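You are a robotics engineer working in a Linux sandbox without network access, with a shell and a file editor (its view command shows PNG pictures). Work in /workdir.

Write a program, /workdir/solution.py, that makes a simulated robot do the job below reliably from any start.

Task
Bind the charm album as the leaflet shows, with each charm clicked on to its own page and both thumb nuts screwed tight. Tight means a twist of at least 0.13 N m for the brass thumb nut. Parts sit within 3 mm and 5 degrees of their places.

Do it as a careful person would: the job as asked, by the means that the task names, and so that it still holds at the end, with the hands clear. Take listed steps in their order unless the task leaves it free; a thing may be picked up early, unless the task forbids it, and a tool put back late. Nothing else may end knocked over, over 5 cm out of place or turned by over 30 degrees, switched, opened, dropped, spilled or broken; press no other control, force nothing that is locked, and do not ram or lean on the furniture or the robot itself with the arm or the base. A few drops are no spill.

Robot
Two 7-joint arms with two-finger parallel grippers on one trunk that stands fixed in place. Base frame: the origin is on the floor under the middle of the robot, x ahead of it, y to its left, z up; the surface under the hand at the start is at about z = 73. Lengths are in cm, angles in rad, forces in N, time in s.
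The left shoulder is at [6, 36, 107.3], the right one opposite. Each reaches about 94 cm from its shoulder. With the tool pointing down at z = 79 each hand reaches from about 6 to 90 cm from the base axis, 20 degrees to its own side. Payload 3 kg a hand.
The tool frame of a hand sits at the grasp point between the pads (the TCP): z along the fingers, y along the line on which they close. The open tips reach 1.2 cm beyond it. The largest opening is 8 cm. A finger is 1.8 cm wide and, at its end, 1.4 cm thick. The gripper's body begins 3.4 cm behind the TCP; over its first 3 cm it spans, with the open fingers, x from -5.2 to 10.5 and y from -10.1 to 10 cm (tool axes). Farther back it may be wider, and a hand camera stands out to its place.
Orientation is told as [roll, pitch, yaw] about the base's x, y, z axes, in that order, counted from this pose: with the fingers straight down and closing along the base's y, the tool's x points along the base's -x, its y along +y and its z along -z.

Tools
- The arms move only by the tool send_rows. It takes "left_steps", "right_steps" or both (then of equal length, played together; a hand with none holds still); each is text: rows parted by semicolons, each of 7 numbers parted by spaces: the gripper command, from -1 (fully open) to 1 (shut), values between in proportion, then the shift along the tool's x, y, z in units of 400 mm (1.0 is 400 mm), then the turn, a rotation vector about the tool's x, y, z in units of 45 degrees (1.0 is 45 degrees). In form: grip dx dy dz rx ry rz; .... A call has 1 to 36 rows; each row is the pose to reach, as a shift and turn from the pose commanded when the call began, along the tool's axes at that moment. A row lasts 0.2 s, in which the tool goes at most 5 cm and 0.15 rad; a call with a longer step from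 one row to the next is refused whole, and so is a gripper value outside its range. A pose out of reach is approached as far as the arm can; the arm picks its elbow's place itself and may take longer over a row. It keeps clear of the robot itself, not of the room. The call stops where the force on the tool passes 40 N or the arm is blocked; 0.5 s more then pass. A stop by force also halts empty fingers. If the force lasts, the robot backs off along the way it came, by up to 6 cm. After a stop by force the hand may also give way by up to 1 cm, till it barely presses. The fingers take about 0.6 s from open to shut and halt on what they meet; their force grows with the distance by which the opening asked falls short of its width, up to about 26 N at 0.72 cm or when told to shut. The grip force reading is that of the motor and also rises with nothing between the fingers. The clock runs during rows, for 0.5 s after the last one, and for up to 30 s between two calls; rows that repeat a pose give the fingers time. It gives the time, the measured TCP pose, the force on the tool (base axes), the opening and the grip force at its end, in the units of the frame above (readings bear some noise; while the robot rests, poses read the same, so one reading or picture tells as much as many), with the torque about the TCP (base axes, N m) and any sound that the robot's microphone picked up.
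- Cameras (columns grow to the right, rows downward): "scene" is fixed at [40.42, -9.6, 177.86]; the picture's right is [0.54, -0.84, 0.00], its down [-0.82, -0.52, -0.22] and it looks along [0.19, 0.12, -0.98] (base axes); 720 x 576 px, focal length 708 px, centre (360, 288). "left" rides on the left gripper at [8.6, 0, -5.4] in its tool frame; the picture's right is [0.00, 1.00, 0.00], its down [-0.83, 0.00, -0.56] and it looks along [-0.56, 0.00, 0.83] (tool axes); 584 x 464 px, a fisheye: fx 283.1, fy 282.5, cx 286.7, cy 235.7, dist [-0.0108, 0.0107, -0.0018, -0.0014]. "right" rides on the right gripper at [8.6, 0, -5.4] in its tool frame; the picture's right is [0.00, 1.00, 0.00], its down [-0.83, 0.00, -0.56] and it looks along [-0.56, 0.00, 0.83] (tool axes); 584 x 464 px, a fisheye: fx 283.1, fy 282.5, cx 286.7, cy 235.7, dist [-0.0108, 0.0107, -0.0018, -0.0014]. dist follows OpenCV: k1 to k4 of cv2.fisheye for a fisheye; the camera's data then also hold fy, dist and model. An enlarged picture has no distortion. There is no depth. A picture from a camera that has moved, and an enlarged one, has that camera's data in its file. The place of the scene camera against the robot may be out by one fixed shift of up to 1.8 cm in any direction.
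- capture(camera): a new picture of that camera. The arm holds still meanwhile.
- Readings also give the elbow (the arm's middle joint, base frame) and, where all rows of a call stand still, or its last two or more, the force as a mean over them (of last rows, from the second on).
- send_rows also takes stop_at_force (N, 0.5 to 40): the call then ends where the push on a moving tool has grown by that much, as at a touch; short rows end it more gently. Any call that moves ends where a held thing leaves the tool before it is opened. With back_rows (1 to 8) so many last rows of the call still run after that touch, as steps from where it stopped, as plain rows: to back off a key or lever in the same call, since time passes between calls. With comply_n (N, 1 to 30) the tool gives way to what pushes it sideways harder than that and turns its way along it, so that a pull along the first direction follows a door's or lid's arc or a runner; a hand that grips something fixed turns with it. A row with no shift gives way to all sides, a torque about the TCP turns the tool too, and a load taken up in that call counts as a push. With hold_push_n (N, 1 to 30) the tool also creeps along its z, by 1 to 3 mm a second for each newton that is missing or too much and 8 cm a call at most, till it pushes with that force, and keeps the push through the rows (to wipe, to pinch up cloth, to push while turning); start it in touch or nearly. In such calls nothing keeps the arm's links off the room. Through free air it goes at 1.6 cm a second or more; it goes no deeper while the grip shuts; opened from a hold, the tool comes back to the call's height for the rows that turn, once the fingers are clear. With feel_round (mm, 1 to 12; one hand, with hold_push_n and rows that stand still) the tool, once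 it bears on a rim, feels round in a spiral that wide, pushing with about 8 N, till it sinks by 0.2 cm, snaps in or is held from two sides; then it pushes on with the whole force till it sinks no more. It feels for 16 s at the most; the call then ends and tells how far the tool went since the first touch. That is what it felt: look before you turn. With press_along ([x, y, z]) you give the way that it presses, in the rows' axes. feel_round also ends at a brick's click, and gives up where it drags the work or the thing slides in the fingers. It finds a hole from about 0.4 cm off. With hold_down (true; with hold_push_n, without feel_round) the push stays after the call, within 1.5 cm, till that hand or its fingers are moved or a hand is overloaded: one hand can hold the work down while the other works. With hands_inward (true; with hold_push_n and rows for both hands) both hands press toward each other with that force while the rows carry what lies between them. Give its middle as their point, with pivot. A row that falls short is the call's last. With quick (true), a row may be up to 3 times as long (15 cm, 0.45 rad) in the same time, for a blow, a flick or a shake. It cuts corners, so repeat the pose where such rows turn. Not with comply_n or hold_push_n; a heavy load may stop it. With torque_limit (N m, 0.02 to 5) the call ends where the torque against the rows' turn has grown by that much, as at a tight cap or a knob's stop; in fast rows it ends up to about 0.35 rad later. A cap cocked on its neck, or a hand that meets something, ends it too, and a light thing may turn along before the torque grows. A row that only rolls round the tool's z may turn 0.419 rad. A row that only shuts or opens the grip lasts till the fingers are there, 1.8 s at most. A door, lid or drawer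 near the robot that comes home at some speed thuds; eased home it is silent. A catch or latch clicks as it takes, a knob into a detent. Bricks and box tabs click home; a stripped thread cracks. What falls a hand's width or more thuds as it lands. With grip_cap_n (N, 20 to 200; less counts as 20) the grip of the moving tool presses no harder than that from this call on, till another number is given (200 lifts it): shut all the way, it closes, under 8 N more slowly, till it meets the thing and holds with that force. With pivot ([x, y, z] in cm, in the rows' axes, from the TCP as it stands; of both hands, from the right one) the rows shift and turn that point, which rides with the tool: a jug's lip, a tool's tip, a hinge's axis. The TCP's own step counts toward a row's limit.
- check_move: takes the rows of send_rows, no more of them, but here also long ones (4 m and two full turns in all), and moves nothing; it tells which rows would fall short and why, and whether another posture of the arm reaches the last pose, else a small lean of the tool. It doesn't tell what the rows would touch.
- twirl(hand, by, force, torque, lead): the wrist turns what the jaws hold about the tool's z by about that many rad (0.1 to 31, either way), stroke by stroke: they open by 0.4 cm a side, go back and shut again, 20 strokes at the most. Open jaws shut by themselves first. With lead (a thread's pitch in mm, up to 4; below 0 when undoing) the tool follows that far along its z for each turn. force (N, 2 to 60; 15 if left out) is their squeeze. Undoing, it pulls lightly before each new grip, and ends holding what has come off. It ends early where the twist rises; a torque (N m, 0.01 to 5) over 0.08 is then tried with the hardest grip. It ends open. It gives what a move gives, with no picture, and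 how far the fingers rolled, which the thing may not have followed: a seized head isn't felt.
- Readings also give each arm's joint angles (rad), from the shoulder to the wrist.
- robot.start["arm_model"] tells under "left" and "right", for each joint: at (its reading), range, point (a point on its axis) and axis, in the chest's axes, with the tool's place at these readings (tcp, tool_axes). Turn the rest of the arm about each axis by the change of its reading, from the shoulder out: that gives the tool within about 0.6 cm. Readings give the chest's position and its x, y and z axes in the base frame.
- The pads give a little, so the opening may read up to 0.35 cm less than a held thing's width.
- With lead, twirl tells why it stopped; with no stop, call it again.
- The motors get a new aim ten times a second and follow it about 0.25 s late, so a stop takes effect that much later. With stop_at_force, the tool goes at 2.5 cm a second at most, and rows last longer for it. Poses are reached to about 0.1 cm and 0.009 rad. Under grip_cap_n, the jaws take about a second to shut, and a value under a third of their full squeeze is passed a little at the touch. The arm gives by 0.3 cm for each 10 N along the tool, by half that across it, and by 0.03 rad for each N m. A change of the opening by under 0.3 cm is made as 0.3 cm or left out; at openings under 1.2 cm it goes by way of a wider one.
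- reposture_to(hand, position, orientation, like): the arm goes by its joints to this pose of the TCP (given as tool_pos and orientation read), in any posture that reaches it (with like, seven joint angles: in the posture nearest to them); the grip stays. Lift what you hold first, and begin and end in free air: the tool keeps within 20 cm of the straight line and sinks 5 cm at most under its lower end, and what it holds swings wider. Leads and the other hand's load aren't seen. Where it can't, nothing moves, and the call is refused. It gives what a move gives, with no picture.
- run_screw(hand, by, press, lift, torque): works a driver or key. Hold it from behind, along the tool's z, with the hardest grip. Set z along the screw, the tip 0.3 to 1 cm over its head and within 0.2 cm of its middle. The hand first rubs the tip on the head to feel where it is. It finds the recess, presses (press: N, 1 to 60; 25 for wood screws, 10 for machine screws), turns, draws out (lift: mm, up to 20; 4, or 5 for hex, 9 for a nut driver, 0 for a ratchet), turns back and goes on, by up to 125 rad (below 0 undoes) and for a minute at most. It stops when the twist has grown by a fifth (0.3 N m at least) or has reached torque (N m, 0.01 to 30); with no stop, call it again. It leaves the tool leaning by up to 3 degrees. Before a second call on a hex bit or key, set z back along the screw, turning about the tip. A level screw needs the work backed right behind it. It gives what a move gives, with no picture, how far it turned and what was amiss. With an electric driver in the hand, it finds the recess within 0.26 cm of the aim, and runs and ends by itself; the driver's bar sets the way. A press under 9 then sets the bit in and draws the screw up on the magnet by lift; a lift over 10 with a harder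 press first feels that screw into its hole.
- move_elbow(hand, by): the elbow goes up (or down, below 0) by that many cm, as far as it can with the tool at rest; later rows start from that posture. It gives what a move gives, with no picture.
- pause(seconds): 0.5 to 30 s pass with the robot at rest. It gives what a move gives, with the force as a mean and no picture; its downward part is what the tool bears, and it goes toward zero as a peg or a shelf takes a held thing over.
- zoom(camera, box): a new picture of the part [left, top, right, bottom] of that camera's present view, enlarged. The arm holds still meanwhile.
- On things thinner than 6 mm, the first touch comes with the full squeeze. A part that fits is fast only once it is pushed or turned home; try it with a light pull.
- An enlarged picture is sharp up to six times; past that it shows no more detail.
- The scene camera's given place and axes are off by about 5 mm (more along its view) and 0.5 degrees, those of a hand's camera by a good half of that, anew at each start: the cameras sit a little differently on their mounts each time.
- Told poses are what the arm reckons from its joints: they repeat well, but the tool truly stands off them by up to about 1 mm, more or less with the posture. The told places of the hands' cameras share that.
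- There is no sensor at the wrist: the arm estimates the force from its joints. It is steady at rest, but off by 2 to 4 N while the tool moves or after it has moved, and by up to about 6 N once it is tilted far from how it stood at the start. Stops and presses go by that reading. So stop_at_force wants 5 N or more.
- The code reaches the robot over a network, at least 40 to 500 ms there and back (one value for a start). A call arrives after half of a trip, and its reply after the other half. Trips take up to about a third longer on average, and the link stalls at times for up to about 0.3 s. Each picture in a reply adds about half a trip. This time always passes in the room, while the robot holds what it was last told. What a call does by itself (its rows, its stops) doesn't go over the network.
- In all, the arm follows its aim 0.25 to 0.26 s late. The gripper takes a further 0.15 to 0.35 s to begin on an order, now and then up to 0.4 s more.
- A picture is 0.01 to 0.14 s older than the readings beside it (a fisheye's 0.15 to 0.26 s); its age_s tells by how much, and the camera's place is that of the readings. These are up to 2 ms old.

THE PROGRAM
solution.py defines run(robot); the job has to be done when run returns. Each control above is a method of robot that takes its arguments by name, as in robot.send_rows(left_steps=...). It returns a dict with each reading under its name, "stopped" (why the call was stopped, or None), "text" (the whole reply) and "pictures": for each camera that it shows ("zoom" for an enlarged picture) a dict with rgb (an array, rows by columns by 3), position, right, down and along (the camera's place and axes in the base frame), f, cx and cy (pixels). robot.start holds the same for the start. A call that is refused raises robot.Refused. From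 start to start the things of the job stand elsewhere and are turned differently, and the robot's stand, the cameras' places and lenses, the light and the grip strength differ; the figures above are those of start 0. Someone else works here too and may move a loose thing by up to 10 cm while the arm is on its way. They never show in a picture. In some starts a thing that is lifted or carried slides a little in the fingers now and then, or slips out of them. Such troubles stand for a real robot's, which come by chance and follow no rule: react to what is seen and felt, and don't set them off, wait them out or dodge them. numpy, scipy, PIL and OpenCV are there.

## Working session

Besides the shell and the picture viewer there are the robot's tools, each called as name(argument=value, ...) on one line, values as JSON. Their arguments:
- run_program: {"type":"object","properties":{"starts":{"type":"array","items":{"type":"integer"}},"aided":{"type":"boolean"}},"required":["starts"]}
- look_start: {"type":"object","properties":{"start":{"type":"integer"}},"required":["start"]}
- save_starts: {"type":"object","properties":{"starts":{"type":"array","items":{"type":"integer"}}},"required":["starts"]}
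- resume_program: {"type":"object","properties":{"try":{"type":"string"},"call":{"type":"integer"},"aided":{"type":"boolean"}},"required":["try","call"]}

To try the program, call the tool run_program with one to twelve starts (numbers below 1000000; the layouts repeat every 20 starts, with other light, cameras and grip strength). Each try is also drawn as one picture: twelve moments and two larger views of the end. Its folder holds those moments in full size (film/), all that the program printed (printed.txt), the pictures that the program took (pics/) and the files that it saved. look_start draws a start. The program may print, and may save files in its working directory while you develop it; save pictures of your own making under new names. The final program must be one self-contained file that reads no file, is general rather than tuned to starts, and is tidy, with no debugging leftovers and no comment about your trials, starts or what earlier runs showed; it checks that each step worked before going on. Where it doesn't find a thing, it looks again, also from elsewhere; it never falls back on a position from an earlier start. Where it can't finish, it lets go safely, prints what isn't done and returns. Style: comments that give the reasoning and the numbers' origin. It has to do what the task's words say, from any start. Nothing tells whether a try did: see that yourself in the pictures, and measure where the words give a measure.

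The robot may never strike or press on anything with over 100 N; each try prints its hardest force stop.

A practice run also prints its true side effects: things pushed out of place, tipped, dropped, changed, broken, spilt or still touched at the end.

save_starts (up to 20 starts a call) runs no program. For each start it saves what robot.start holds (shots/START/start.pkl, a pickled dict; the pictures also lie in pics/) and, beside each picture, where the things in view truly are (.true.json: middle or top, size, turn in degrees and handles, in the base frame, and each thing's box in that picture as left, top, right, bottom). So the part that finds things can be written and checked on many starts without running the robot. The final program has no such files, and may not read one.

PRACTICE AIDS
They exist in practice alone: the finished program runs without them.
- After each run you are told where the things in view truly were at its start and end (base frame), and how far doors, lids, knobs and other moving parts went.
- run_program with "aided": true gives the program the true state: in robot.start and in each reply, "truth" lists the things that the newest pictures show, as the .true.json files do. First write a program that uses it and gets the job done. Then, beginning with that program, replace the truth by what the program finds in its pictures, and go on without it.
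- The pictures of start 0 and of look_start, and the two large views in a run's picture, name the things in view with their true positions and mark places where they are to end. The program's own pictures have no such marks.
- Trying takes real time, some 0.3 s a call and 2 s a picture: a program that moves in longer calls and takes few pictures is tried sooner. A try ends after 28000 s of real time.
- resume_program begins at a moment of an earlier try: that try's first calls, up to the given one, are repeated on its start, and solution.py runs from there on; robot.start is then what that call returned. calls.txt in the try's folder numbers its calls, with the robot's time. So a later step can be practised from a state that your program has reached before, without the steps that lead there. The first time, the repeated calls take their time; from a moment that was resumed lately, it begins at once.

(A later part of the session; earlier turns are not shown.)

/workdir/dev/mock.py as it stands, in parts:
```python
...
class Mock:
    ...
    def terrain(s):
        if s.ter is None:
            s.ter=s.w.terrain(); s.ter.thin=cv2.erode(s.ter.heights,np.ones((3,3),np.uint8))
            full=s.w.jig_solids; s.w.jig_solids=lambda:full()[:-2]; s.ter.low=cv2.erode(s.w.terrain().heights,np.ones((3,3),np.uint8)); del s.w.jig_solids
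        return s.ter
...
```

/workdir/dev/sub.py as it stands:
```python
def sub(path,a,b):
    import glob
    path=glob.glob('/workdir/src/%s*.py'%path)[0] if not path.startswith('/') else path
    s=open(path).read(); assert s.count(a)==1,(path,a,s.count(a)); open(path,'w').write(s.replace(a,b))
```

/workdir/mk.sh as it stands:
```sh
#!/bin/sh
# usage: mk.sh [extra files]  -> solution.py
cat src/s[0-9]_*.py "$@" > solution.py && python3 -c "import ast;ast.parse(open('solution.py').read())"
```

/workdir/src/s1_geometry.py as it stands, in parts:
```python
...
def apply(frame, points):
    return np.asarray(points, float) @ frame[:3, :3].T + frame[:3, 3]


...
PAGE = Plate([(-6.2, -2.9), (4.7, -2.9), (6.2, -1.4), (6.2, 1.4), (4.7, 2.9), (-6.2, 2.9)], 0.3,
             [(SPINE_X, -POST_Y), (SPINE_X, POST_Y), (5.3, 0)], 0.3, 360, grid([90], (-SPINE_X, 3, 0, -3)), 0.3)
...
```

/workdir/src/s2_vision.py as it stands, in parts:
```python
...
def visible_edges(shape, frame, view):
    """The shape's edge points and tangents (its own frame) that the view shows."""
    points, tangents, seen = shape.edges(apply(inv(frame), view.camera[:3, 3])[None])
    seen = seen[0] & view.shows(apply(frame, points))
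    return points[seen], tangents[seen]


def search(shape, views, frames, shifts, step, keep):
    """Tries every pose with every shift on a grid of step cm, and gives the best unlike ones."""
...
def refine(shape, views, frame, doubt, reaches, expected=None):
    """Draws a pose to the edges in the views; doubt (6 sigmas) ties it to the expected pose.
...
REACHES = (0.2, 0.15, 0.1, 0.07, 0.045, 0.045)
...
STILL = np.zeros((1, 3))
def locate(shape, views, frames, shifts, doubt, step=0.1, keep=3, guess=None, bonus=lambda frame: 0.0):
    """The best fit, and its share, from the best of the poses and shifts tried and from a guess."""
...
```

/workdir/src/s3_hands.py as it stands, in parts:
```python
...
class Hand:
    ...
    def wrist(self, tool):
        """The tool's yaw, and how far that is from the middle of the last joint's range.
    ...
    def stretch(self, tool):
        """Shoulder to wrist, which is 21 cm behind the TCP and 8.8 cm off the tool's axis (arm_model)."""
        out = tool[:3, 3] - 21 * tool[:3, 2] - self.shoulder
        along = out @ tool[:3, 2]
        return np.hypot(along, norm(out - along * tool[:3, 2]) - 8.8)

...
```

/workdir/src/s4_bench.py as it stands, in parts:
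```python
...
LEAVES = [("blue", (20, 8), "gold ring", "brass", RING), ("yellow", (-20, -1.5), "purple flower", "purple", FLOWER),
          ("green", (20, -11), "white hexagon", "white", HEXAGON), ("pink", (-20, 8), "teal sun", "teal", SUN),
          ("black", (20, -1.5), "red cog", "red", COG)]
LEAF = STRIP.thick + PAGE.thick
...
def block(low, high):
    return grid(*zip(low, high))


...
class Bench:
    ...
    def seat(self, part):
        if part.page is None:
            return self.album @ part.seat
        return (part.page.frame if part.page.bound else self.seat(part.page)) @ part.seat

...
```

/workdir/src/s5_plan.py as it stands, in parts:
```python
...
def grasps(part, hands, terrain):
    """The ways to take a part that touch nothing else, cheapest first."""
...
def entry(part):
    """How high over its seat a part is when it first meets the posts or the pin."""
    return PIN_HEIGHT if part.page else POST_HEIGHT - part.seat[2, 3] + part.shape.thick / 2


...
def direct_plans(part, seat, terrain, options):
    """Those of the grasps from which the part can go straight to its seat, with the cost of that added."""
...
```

```bash
cd /workdir/dev; grep -n -B8 -A3 "lay down black" /tmp/m1.txt | cut -c1-220; grep -n -B8 -A12 "has shifted" /tmp/m2.txt | cut -c1-220
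```

```text
138- 495 seat 0.95 [-0.01  0.    0.01 -0.    0.   -0.02]
139- 498 held spine strip 0.97 [-0.   -0.01  0.96] [-0.02 -0.    0.01  0.08 -0.02  0.27] 5.72
140- 501 peck [0. 0.] [-0. -0.] 0.22 1.95 0.22 [0, 0, 0]
141- 501 held spine strip 0.75 [ 0.01 -0.01  0.96] [-0.01 -0.    0.    0.04  0.1   0.1 ] 5.72
142- 506 seated spine strip 0.9 [ 0.01  0.01  0.06 -0.34 -0.63 -1.32]
143- 516 sight black page 0.9 [0.01 0.01 0.04]
144- 516 grasp black page right 2.91 5.8 0.7 [90.   24.92] 10.01 [ 5.22  0.   -0.27] [0. 0. 0.]
145- 522 held black page 0.82 [ 5.21 -0.   -0.27] [-0.01  0.    0.   -0.03  0.17 -0.01] 5.72
146: 522 lay down black page [  4.   -14.    -0.45] 0.17
147-Trying again: the black page has to be taken anew to go on the album.
148- 539 sight black page 0.96 [-0.02  0.03  0.04]
149- 539 grasp black page left 3.04 5.8 0.7 [-60.    19.66] 0.01 [-5.3  0.   1.1] [0. 0. 0.]
125- 410 leaf 3
126- 419 sight spine strip 1.0 [0.01 0.05 0.02]
127- 419 grasp spine strip left 6.81 5.8 0.7 [-126.37  -66.89] 20.09 [0.4  0.   1.05] [0. 0. 0.]
128- 425 held spine strip 0.96 [ 0.38 -0.    1.08] [-0.02  0.   -0.02 -0.24  0.48  0.79] 5.72
129- 431 seat 0.99 [-0.01 -0.    0.01 -0.02  0.   -0.02]
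130- 434 held spine strip 0.95 [ 0.37 -0.    1.09] [-0.01 -0.   -0.01  0.21  0.08 -0.58] 5.72
131- 438 peck [0. 0.] [-0. -0.] 0.05 3.05 0.05 [0, 0, 0]
132- 438 held spine strip 0.97 [ 0.51 -0.    1.37] [  0.04   0.    -0.31  -0.34 -18.32   1.49] 5.72
133:Trying again: the spine strip has shifted in the fingers.
134- 440 lay down spine strip [ 2.  -9.5 -0.2] 13.76
135-Trying again: the spine strip has to be taken anew to go on the album.
136- 460 inspected spine strip 0.88 0.95 0.0
137- 462 sight spine strip 1.0 [-0.02  0.01  0.04]
138- 462 grasp spine strip right 5.51 1.8 0.7 [  0.05 -61.04] 0.01 [ 0.  -0.   0.9] [0. 0. 0.]
139- 468 held spine strip 0.9 [ 0.01 -0.    0.91] [-0.    0.01 -0.01  0.09  0.13  0.  ] 1.72
140- 473 seat 0.93 [ 0.01  0.    0.01 -0.01 -0.01  0.01]
141- 475 held spine strip 0.9 [0.02 0.   0.9 ] [ 0.    0.01  0.    0.03 -0.16 -0.  ] 1.72
142- 480 peck [0. 0.] [ 0. -0.] 0.05 3.05 0.05 [0, 0, 0]
143- 480 held spine strip 0.72 [0.01 0.   0.9 ] [ 0.   -0.   -0.   -0.02 -0.02  0.08] 1.72
144- 484 seated spine strip 0.88 [ 0.    0.02  0.08 -0.19  0.02 -0.  ]
145- 494 sight pink page 0.98 [0.03 0.06 0.03]
```

```bash
cd /workdir/dev; python3 - <<'EOF'
from sub import sub
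sub('s2','''    best = max((refine(shape, views, frame, doubt, REACHES) for frame in search(shape, views, frames, shifts, step, keep)),
               key=lambda fit: fit[1] + bonus(fit[0]))
    if guess is not None:
        # Some poses look much alike from one side, so another has to fit clearly better than the guess.
        kept = refine(shape, views, guess, doubt, REACHES)
        if kept[1] > best[1] - 0.04:
            return kept
    return best
''','''    # Some poses look much alike from one side, so another has to fit clearly better than the guess.
    starts = [(frame, 0.0) for frame in search(shape, views, frames, shifts, step, keep)]
    starts += [] if guess is None else [(guess, 0.04)]
    fits = [(refine(shape, views, frame, doubt, REACHES), favour) for frame, favour in starts]
    return max(fits, key=lambda entry: entry[0][1] + bonus(entry[0][0]) + entry[1])[0]
''')
sub('s2','''    frame, share = locate(shape, [view], frames, STILL, np.array([0.3, 0.3, 0.2, 0.1, 0.1, 0.3]), 0.08, 4,
                          tool @ load)
''','''    # A pose that turns a face away has fewer edges to get wrong, which must not count in its favour.
    count = len(visible_edges(shape, tool @ load, view)[0]) + 1
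    frame, share = locate(shape, [view], frames, STILL, np.array([0.3, 0.3, 0.2, 0.1, 0.1, 0.3]), 0.08, 4, tool @ load,
                          lambda frame: 0.7 * min(1.0, len(visible_edges(shape, frame, view)[0]) / count))
''')
sub('s3','''        """Within the arm's 72 cm and the last joint's range, with some to spare, and not where it fell short."""
        return (self.stretch(tool) < 70.0 and abs(self.wrist(tool)[1]) < 150
''','''        """Within the arm's 72 cm and the last joint's range, and not where it fell short.

        There is more to spare while the hand is empty, so that a plan still holds once the part is measured.
        """
        spare = 1 if self.part else 2
        return (self.stretch(tool) < 72 - spare and abs(self.wrist(tool)[1]) < 164 - 7 * spare
''')
sub('s8','''        terrain = bench.terrain()

        def serves(option):
            lying = copy(part)
            lying.frame = option[1]
            return any(direct_plans(lying, bench.seat(part), terrain, grasps(lying, self.hands, terrain)[:30]))
''','''        now, later = bench.terrain(), bench.terrain(more=[bench.stack_solid(len(LEAVES))])

        def serves(option):
            lying = copy(part)
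            lying.frame = option[1]
            return any(direct_plans(lying, bench.seat(part), now, grasps(lying, self.hands, later)[:30]))
''')
sub('s8','''        stack = apply(self.bench.album, block((*PAGE.corners.min(0), 0), (*PAGE.corners.max(0), level * LEAF + 0.1)))
''','')
sub('s8','''self.bench.pages[:level], [stack])''','''self.bench.pages[:level], [self.bench.stack_solid(level)])''')
sub('s4','''    def screens(self):
''','''    def stack_solid(self, leaves):
        return apply(self.album, block((*PAGE.corners.min(0), 0), (*PAGE.corners.max(0), leaves * LEAF + 0.1)))

    def screens(self):
''')
EOF
grep -n "islice(resting" ../src/s8_job.py; cd ..; ./mk.sh exp/dbg.py; cd dev; (timeout 560 python3 mock.py 3 17 v=1 > /tmp/m1.txt 2>&1 &  timeout 560 python3 mock.py 2 15 v=1 > /tmp/m2.txt 2>&1; wait); cat /tmp/m1.txt /tmp/m2.txt | grep -E "==|Trying|lay|shove|MOCK|Giving|Error|File"
```

```text
91:        options = list(islice(resting_places(part, hand, bench), 0, 60, 5))
  64 lay down red cog [ 0.  -8.  -0.2] 0.16
  88 lay down thumb nut [10.    5.5  -0.05] 0.24
Trying again: no hand can get at the white hexagon.
== start 3 seed 0 robot time 914 calls 232 cpu 71 unbound [] []
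  52 lay down thumb nut [-0.   -9.5  -0.05] 0.25
  68 lay down thumb nut [ 8.    7.   -0.05] 0.28
== start 17 seed 0 robot time 873 calls 224 cpu 65 unbound [] []
  72 lay down thumb nut [-2.   -9.5  -0.05] 0.34
  79 shove spine strip right [[-7.87  5.75  0.75]
      MOCK 86 pushed spine strip
      MOCK 87 pushed spine strip
      MOCK 87 HIT hand None [-5.7  7.9  0.7] 7
 108 lay down spine strip [-10.   -8.   -0.2] 0.09
 183 lay down gold ring [-8.  -8.  -0.2] 29.51
Trying again: the gold ring has to be taken anew to go on the album.
 292 lay down purple flower [  2.  -12.5  -0.2] 19.32
Trying again: the purple flower has to be taken anew to go on the album.
== start 2 seed 0 robot time 942 calls 251 cpu 72 unbound [] ['pushed', 'pushed', 'HIT']
  71 lay down thumb nut [10.   -6.5  -0.05] 0.28
 425 lay down teal sun [ 2.  -9.5 -0.2] 0.76
Trying again: the teal sun has to be taken anew to go on the album.
== start 15 seed 0 robot time 891 calls 231 cpu 74 unbound [] []
```

```bash
cd /workdir; ./mk.sh exp/dbg.py; cp -r src dev/src_016
```

```text
(no output)
```

run_program(starts=[102,104,113,100])

```text
start 102: the program ran to its end; ended at 941 s after 452 calls; force stops 7, the hardest at 55 N; side effects: alb black is still touched; alb nut is still touched; picture: runs/016_start102/film.png
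truly, at the start (base frame, cm): spine strip middle [68.1, 20.0, 74.5], turned -126.0 degrees; blue tag page middle [79.0, -38.0, 75.5], turned -90.0 degrees; spine strip middle [79.5, -13.0, 74.5], turned -77.0 degrees; yellow tag page middle [69.5, 2.0, 75.5], turned -90.0 degrees; spine strip middle [83.4, 17.3, 74.5], turned 86.0 degrees; green tag page middle [60.0, -38.0, 75.5], turned -90.0 degrees; spine strip middle [54.0, -2.2, 74.5], turned 179.0 degrees; pink tag page middle [79.0, 2.0, 75.5], turned -90.0 degrees; spine strip middle [54.2, -11.1, 74.5], turned -148.0 degrees; black album cover middle [69.5, -38.0, 75.5], turned -90.0 degrees; gold ring charm middle [62.6, 23.1, 74.1], turned 179.0 degrees; purple flower charm middle [52.5, -40.4, 74.2], turned 93.0 degrees; white hexagon charm middle [55.1, 17.3, 74.5], turned 171.0 degrees; teal sun charm middle [59.4, 12.8, 74.5], turned 83.0 degrees; red cog charm middle [84.2, -44.3, 74.5], turned -127.0 degrees; brass thumb nut middle [58.9, -25.2, 74.6], turned 14.0 degrees
truly, at the end (base frame, cm): spine strip middle [66.9, -7.2, 78.5], turned -76.0 degrees; blue tag page middle [68.3, -12.5, 76.6], turned -75.0 degrees; spine strip middle [66.9, -7.5, 75.2], turned -75.0 degrees; yellow tag page middle [68.2, -12.4, 77.7], turned -76.0 degrees; spine strip middle [66.9, -7.1, 79.5], turned 104.0 degrees; green tag page middle [68.2, -12.3, 78.8], turned -75.0 degrees; spine strip middle [66.9, -7.3, 77.4], turned -76.0 degrees; pink tag page middle [68.2, -12.2, 79.8], turned -76.0 degrees; spine strip middle [66.9, -7.4, 76.3], turned -76.0 degrees; black album cover middle [68.1, -12.1, 81.0], turned -76.0 degrees; gold ring charm middle [68.9, -14.8, 77.1], turned -146.0 degrees; purple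 flower charm middle [68.8, -14.7, 78.2], turned -17.0 degrees; white hexagon charm middle [68.8, -14.6, 79.2], turned 164.0 degrees; teal sun charm middle [68.8, -14.5, 80.3], turned 103.0 degrees; red cog charm middle [68.7, -14.4, 81.5], turned -112.0 degrees; brass thumb nut middle [58.9, -25.2, 74.6], turned 14.0 degrees
't be made out.
 915 d117 seat 0.15 [ 0.25  0.5   0.13 -0.   -0.    2.84]
Trying again: the place for the thumb nut can't be made out.
 915      lay down thumb nut [-10.    -6.5   -0.05] 0.24
Trying again: the right arm was stopped on its way: stopped in row 5 (right hand): the force on the tool passed its limit at 40 N (the readings are from after the stop); the commanded pose is now the measured one.
 920      lay down thumb nut [-10.    -6.5   -0.05] 0.24
Trying again: the right arm was stopped on its way: stopped in row 3 (right hand): the force on the tool passed its limit at 55 N (the readings are from after the stop); the commanded pose is now the measured one.
Giving up: the right arm was stopped on its way: stopped in row 3 (right hand): the force on the tool passed its limit at 55 N (the readings are from after the stop); the commanded pose is now the measured one.
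 924      lay down thumb nut [-10.    -6.5   -0.05] 0.24
Trying again: the right arm was stopped on its way: stopped in row 2 (right hand): the force on the tool passed its limit at 40 N (the readings are from after the stop); the commanded pose is now the measured one.
 928      lay down thumb nut [-10.    -6.5   -0.05] 0.24
Trying again: the right arm was stopped on its way: stopped in row 3 (right hand): the force on the tool passed its limit at 40 N (the readings are from after the stop); the commanded pose is now the measured one.
 931      lay down thumb nut [-10.    -6.5   -0.05] 0.24
Trying again: the right arm was stopped on its way: stopped in row 2 (right hand): the force on the tool passed its limit at 40 N (the readings are from after the stop); the commanded pose is now the measured one.
 935      lay down thumb nut [-10.    -6.5   -0.05] 0.24
Trying again: the right arm was stopped on its way: stopped in row 3 (right hand): the force on the tool passed its limit at 54 N (the readings are from after the stop); the commanded pose is now the measured one.
 939      lay down thumb nut [-10.    -6.5   -0.05] 0.24
Trying again: the right arm was stopped on its way: stopped in row 3 (right hand): the force on the tool passed its limit at 40 N (the readings are from after the stop); the commanded pose is now the measured one.
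The hands are not clear: the right arm was stopped on its way: stopped in row 3 (right hand): the force on the tool passed its limit at 40 N (the readings are from after the stop); the commanded pose is now the measured one.
Not done: thumb nut, thumb nut.

start 104: the program ran to its end; ended at 998 s after 431 calls; force stops 0; side effects: none; picture: runs/016_start104/film.png
truly, at the start (base frame, cm): spine strip middle [48.6, -17.6, 74.5], turned -78.0 degrees; blue tag page middle [74.0, -33.0, 75.5], turned -90.0 degrees; spine strip middle [75.0, 17.8, 74.5], turned 9.0 degrees; yellow tag page middle [64.5, 7.0, 75.5], turned -90.0 degrees; spine strip middle [57.4, 3.9, 74.5], turned 15.0 degrees; green tag page middle [55.0, -33.0, 75.5], turned -90.0 degrees; spine strip middle [49.0, 18.5, 74.5], turned -30.0 degrees; pink tag page middle [74.0, 7.0, 75.5], turned -90.0 degrees; spine strip middle [58.4, -16.0, 74.5], turned 90.0 degrees; black album cover middle [64.5, -33.0, 75.5], turned -90.0 degrees; gold ring charm middle [73.0, -4.9, 74.5], turned 87.0 degrees; purple flower charm middle [69.8, -48.7, 74.5], turned 21.0 degrees; white hexagon charm middle [71.8, 24.0, 74.5], turned 9.0 degrees; teal sun charm middle [66.6, 22.7, 74.5], turned 138.0 degrees; red cog charm middle [59.7, -53.4, 74.2], turned 65.0 degrees; brass thumb nut middle [47.2, -33.4, 73.9], turned -91.0 degrees
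truly, at the end (base frame, cm): spine strip middle [66.0, -7.7, 76.2], turned -90.0 degrees; blue tag page middle [66.2, -13.0, 76.0], turned -88.0 degrees; spine strip middle [66.0, -7.7, 79.5], turned -90.0 degrees; yellow tag page middle [66.0, -13.0, 77.1], turned -89.0 degrees; spine strip middle [66.0, -7.7, 78.4], turned 91.0 degrees; green tag page middle [66.0, -13.0, 78.2], turned -89.0 degrees; spine strip middle [66.0, -7.7, 77.3], turned -89.0 degrees; pink tag page middle [66.0, -13.0, 79.2], turned -90.0 degrees; spine strip middle [66.0, -7.7, 75.1], turned 90.0 degrees; black album cover middle [66.0, -13.0, 80.4], turned -90.0 degrees; gold ring charm middle [66.3, -15.4, 76.2], turned 89.0 degrees; purple flower charm middle [66.0, -15.4, 77.3], turned 29.0 degrees; white hexagon charm middle [66.0, -15.4, 78.4], turned 31.0 degrees; teal sun charm middle [66.0, -15.4, 79.5], turned 120.0 degrees; red cog charm middle [66.1, -15.4, 80.7], turned 91.0 degrees; brass thumb nut middle [68.0, -7.7, 80.8], turned -123.0 degrees
, 2.585, -0.08, 1.016, -0.354]
left_elbow: [-0.89, 35.59, 139.19]
right_tool_pos: [67.85, -7.6, 82.0]
right_orientation: [0.005, 0.004, -1.752]
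right_wrist_force: [0.5, -1.4, -1.1]
right_mean force: [0.48, -1.58, -0.75]
right_moment: [0.31, -0.04, 0.0]
right_finger_gap: 2.67
right_gripper_force: 0.0
right_joint angles: [0.754, 0.771, -0.37, 1.663, 0.37, 0.771, 1.965]
right_elbow: [28.1, -19.3, 124.61]
chest position: [-0.0, 0.01, 107.3]
chest axes: [[1.0, 0.0, 0.0], [0.0, 1.0, 0.0], [0.0, 0.0, 1.0]]
fingers rolled: 18.5
strokes: 7
 951 d120 twirl None 34.21 [-0.02 -0.09  0.33] 0.8 2.79 time: 951.0
left_tool_pos: [41.81, 52.01, 105.24]
left_orientation: [-0.004, -0.002, 0.002]
left_wrist_force: [0.4, -1.0, 0.5]
left_mean force: [0.32, -0.94, 0.48]
left_moment: [0.03, 0.0, 0.02]
left_finger_gap: 2.76
left_gripper_force: 0.0
left_joint angles: [-0.251, -0.463, -0.162, 2.585, -0.08, 1.016, -0.354]
left_elbow: [-0.89, 35.59, 139.19]
right_tool_pos: [67.93, -7.74, 81.61]
right_orientation: [0.002, -0.004, -1.759]
right_wrist_force: [-0.8, -0.7, 0.7]
right_mean force: [-0.65, -0.44, 0.64]
right_moment: [0.14, -0.06, 0.09]
right_finger_gap: 2.79
right_gripper_force: 0.0
right_joint angles: [0.703, 0.768, -0.312, 1.658, 0.307, 0.766, 2.009]
right_elbow: [28.7, -20.1, 124.59]
chest position: [-0.0, 0.01, 107.3]
chest axes: [[1.0, 0.0, 0.0], [0.0, 1.0, 0.0], [0.0, 0.0, 1.0]]
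fingers rolled: 15.708
strokes: 6
 988 d121 twirl the twist at the wrist rose to the torque asked for 38.78 [-0.02 -0.07  0.35] 0.8 2.79 time: 988.6
left_tool_pos: [41.81, 52.01, 105.24]
left_orientation: [-0.004, -0.002, 0.002]
left_wrist_force: [0.8, 0.1, 0.1]
left_mean force: [0.89, 0.13, 0.12]
left_moment: [-0.02, 0.01, -0.14]
left_finger_gap: 2.76
left_gripper_force: 0.2
left_joint angles: [-0.251, -0.463, -0.162, 2.585, -0.08, 1.016, -0.354]
left_elbow: [-0.89, 35.59, 139.19]
right_tool_pos: [67.93, -7.72, 81.63]
right_orientation: [-0.001, 0.0, 0.981]
right_wrist_force: [1.8, 0.0, -0.9]
right_mean force: [1.73, 0.01, -0.98]
right_moment: [0.1, 0.2, 0.16]
right_finger_gap: 2.79
right_gripper_force: 0.1
right_joint angles: [0.243, 0.75, 0.211, 1.665, -0.213, 0.749, -0.424]
right_elbow: [32.2, -27.69, 124.9]
chest position: [-0.0, 0.01, 107.3]
chest axes: [[1.0, 0.0, 0.0], [0.0, 1.0, 0.0], [0.0, 0.0, 1.0]]
fingers rolled: 4.573
strokes: 4
stopped: the twist at the wrist rose to the torque asked for
 993 d122 nut 0.67 [0.05 0.01 0.01 0.21 0.06 0.39]
The album is bound and both nuts are tight.

start 113: the program ran to its end; ended at 682 s after 385 calls; force stops 0; side effects: none; picture: runs/016_start113/film.png
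truly, at the start (base frame, cm): spine strip middle [75.2, 14.4, 74.2], turned -20.0 degrees; blue tag page middle [69.0, -38.0, 75.5], turned -90.0 degrees; spine strip middle [46.5, -13.0, 74.5], turned 111.0 degrees; yellow tag page middle [59.5, 2.0, 75.5], turned -90.0 degrees; spine strip middle [52.9, 21.0, 74.5], turned 103.0 degrees; green tag page middle [50.0, -38.0, 75.5], turned -90.0 degrees; spine strip middle [70.7, -14.2, 74.5], turned 101.0 degrees; pink tag page middle [69.0, 2.0, 75.5], turned -90.0 degrees; spine strip middle [43.1, -18.6, 74.4], turned 55.0 degrees; black album cover middle [59.5, -38.0, 75.5], turned -90.0 degrees; gold ring charm middle [59.5, -7.5, 74.5], turned -60.0 degrees; purple flower charm middle [67.8, -47.6, 74.5], turned -108.0 degrees; white hexagon charm middle [42.4, 14.4, 74.1], turned -88.0 degrees; teal sun charm middle [53.0, -10.8, 74.5], turned 88.0 degrees; red cog charm middle [51.3, -22.1, 74.5], turned 54.0 degrees; brass thumb nut middle [41.3, -5.6, 73.5], turned -90.0 degrees
truly, at the end (base frame, cm): spine strip middle [75.8, 14.1, 73.4], turned -3.0 degrees; blue tag page middle [60.9, -18.0, 76.0], turned -90.0 degrees; spine strip middle [60.9, -12.7, 77.3], turned 91.0 degrees; yellow tag page middle [61.0, -18.0, 77.0], turned -89.0 degrees; spine strip middle [60.9, -12.7, 76.2], turned 90.0 degrees; green tag page middle [60.9, -18.0, 78.1], turned -90.0 degrees; spine strip middle [61.0, -12.7, 75.1], turned 91.0 degrees; pink tag page middle [69.0, 2.0, 75.5], turned -90.0 degrees; spine strip middle [43.1, -18.6, 74.4], turned 55.0 degrees; black album cover middle [59.5, -38.0, 75.5], turned -90.0 degrees; gold ring charm middle [61.0, -20.4, 76.2], turned -61.0 degrees; purple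 flower charm middle [61.0, -20.4, 77.2], turned -89.0 degrees; white hexagon charm middle [41.3, 14.4, 73.4], turned -148.0 degrees; teal sun charm middle [53.0, -10.8, 74.5], turned 88.0 degrees; red cog charm middle [51.3, -22.1, 74.5], turned 54.0 degrees; brass thumb nut middle [41.3, -5.6, 73.5], turned -90.0 degrees
3  3.1]
 272 d040 seated purple flower 0.96 [0.08 0.07 0.11 0.37 0.24 1.13]
 272      leaf 2
 282 d041 sight spine strip 1.0 [-0.06  0.16  0.02]
 282      grasp spine strip left 2.73 5.8 0.7 [-68.85  26.54] 0.02 [-0.   0.   0.9] [0. 0. 0.]
 287 d042 held spine strip 1.0 [ 0.01 -0.01  0.94] [ 0.01  0.01 -0.04 -0.39 -0.26 -0.28] 5.75
 291 d043 seat 0.97 [-0.07 -0.03  0.03 -0.01  0.03 -0.23]
 294 d044 held spine strip 1.0 [ 0.01 -0.01  0.94] [-0.   -0.   -0.   -0.03  0.03  0.02] 5.75
 299      peck [0. 0.] [-0.01  0.  ] 0.01 4.15 0.05 [-0.2  0.   2.1]
 299 d045 held spine strip 0.82 [ 0.   -0.01  0.95] [-0.   -0.   -0.    0.07  0.02 -0.08] 5.75
 303 d046 seated spine strip 0.8 [-0.02 -0.04 -0.02 -0.05 -0.18  0.08]
 313 d047 sight green page 1.0 [-0.17  0.11  0.04]
 313      grasp green page right 1.76 5.8 0.7 [90.32 41.01] 0.04 [5.3  0.   0.55] [0. 0. 0.]
 318 d048 held green page 0.99 [5.36 0.08 0.46] [ 0.06 -0.08  0.09  0.22  0.28 -0.89] 5.75
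 323 d049 seat 0.94 [ 0.11 -0.02  0.13 -0.03 -0.01  0.37]
 325 d050 held green page 0.98 [5.36 0.08 0.46] [-0.    0.   -0.    0.01  0.01  0.01] 5.75
 329      peck [0. 0.] [-0.02  0.09] 2.3 3.35 0.56 [ 1.  -0.8 -0.6]
 332      rock 0.2 [-0.05 -0.05  0.03] 2.13 None [-1.4 -0.9  1. ]
 334      rocked 0.54
 334 d051 held green page 0.9 [5.35 0.05 0.38] [-0.01  0.03  0.09  1.27 -0.14  0.31] 5.72
 339 d052 seated green page 0.93 [-0.01 -0.01 -0.11  0.15  0.19 -0.49]
 339      shove white hexagon left [[-32.51 -16.76   1.16]
 [-32.52 -19.16   1.16]] [-0.   74.51]
 356 d053 seek white hexagon
 371 d054 seek white hexagon
 393 d055 seek white hexagon
 413 d056 seek white hexagon
Trying again: the white hexagon can't be found.
 425 d057 seek white hexagon
 440 d058 seek white hexagon
 462 d059 seek white hexagon
 481 d060 seek white hexagon
Trying again: the white hexagon can't be found.
 493 d061 seek white hexagon
 508 d062 seek white hexagon
 526 d063 seek white hexagon
 545 d064 seek white hexagon
Trying again: the white hexagon can't be found.
 557 d065 seek white hexagon
 572 d066 seek white hexagon
 590 d067 seek white hexagon
 610 d068 seek white hexagon
Trying again: the white hexagon can't be found.
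 622 d069 seek white hexagon
 637 d070 seek white hexagon
 655 d071 seek white hexagon
 675 d072 seek white hexagon
Trying again: the white hexagon can't be found.
Giving up: the white hexagon can't be found.
Not done: pink page, black page, thumb nut, thumb nut, white hexagon, teal sun, red cog, spine strip, spine strip.

start 100: the program ran to its end; ended at 1086 s after 441 calls; force stops 0; side effects: none; picture: runs/016_start100/film.png
truly, at the start (base frame, cm): spine strip middle [52.9, 19.0, 74.5], turned -169.0 degrees; blue tag page middle [74.0, -23.0, 75.5], turned -90.0 degrees; spine strip middle [50.9, 31.1, 74.5], turned 33.0 degrees; yellow tag page middle [64.5, 17.0, 75.5], turned -90.0 degrees; spine strip middle [76.4, 5.8, 74.5], turned 52.0 degrees; green tag page middle [55.0, -23.0, 75.5], turned -90.0 degrees; spine strip middle [59.5, -5.4, 74.5], turned -166.0 degrees; pink tag page middle [74.0, 17.0, 75.5], turned -90.0 degrees; spine strip middle [58.7, 27.9, 74.5], turned 136.0 degrees; black album cover middle [64.5, -23.0, 75.5], turned -90.0 degrees; gold ring charm middle [57.1, 16.7, 74.5], turned 103.0 degrees; purple flower charm middle [61.4, -12.8, 74.5], turned -148.0 degrees; white hexagon charm middle [50.9, -4.1, 74.5], turned -80.0 degrees; teal sun charm middle [47.9, 17.0, 74.1], turned 118.0 degrees; red cog charm middle [74.9, -35.3, 74.5], turned -157.0 degrees; brass thumb nut middle [57.1, -32.1, 74.6], turned 120.0 degrees
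truly, at the end (base frame, cm): spine strip middle [65.9, 2.3, 77.3], turned 90.0 degrees; blue tag page middle [66.1, -3.0, 76.0], turned -88.0 degrees; spine strip middle [66.0, 2.3, 78.4], turned -89.0 degrees; yellow tag page middle [66.1, -3.0, 77.1], turned -89.0 degrees; spine strip middle [66.0, 2.3, 79.5], turned 90.0 degrees; green tag page middle [66.1, -3.0, 78.2], turned -89.0 degrees; spine strip middle [66.0, 2.3, 75.1], turned -88.0 degrees; pink tag page middle [65.9, -3.0, 79.3], turned -90.0 degrees; spine strip middle [66.0, 2.3, 76.2], turned 91.0 degrees; black album cover middle [66.1, -3.0, 80.4], turned -89.0 degrees; gold ring charm middle [66.2, -5.4, 76.2], turned 103.0 degrees; purple flower charm middle [66.1, -5.4, 77.3], turned -148.0 degrees; white hexagon charm middle [66.1, -5.4, 78.4], turned -90.0 degrees; teal sun charm middle [65.9, -5.4, 79.5], turned 0.0 degrees; red cog charm middle [66.1, -5.4, 80.7], turned -162.0 degrees; brass thumb nut middle [68.0, 2.3, 80.8], turned 102.0 degrees
1.047, -0.19]
left_elbow: [-2.79, 40.7, 138.41]
right_tool_pos: [68.05, 2.19, 82.03]
right_orientation: [-0.009, -0.006, -1.499]
right_wrist_force: [-1.1, -0.1, 0.4]
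right_mean force: [-1.26, -0.2, 0.36]
right_moment: [-0.03, -0.11, 0.08]
right_finger_gap: 2.67
right_gripper_force: 0.0
right_joint angles: [0.73, 0.894, -0.236, 1.388, 0.234, 0.897, 1.93]
right_elbow: [29.4, -17.7, 120.8]
chest position: [-0.01, -0.01, 107.3]
chest axes: [[1.0, 0.0, 0.0], [0.0, 1.0, 0.0], [0.0, 0.0, 1.0]]
fingers rolled: 17.977
strokes: 7
1036 d122 twirl None 33.69 [ 0.02 -0.02  0.45] 0.84 2.77 time: 1036.2
left_tool_pos: [41.97, 51.9, 105.44]
left_orientation: [0.007, 0.0, 0.002]
left_wrist_force: [-1.3, 1.7, -2.3]
left_mean force: [-1.33, 1.75, -2.25]
left_moment: [-0.06, 0.01, 0.1]
left_finger_gap: 6.45
left_gripper_force: 0.0
left_joint angles: [0.098, -0.515, -0.483, 2.574, -0.276, 1.047, -0.19]
left_elbow: [-2.79, 40.7, 138.41]
right_tool_pos: [67.98, 2.23, 81.7]
right_orientation: [-0.001, 0.007, -1.506]
right_wrist_force: [-0.8, -0.2, 0.5]
right_mean force: [-0.82, -0.08, 0.49]
right_moment: [0.11, -0.05, -0.01]
right_finger_gap: 2.77
right_gripper_force: 0.2
right_joint angles: [0.726, 0.89, -0.227, 1.403, 0.241, 0.873, 1.932]
right_elbow: [29.39, -17.69, 120.88]
chest position: [-0.01, -0.01, 107.3]
chest axes: [[1.0, 0.0, 0.0], [0.0, 1.0, 0.0], [0.0, 0.0, 1.0]]
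fingers rolled: 15.708
strokes: 6
1073 d123 twirl the twist at the wrist rose to the torque asked for 38.26 [ 0.03 -0.01  0.43] 0.84 2.77 time: 1073.8
left_tool_pos: [41.97, 51.9, 105.45]
left_orientation: [0.007, 0.0, 0.002]
left_wrist_force: [-1.1, 2.1, -1.6]
left_mean force: [-1.12, 2.09, -1.44]
left_moment: [-0.32, 0.0, 0.24]
left_finger_gap: 6.45
left_gripper_force: 0.0
left_joint angles: [0.098, -0.515, -0.483, 2.574, -0.276, 1.047, -0.19]
left_elbow: [-2.79, 40.7, 138.41]
right_tool_pos: [67.99, 2.24, 81.68]
right_orientation: [0.003, -0.004, 1.14]
right_wrist_force: [0.0, -0.6, 0.6]
right_mean force: [-0.17, -0.43, 0.7]
right_moment: [0.09, -0.03, -0.01]
right_finger_gap: 2.77
right_gripper_force: 0.1
right_joint angles: [0.365, 0.894, 0.244, 1.403, -0.243, 0.873, -0.463]
right_elbow: [33.0, -23.59, 120.91]
chest position: [-0.01, -0.01, 107.3]
chest axes: [[1.0, 0.0, 0.0], [0.0, 1.0, 0.0], [0.0, 0.0, 1.0]]
fingers rolled: 4.573
strokes: 4
stopped: the twist at the wrist rose to the torque asked for
1079 d124 nut 0.82 [-0.03  0.02  0.05  0.11 -0.12 -0.6 ]
The album is bound and both nuts are tight.
```

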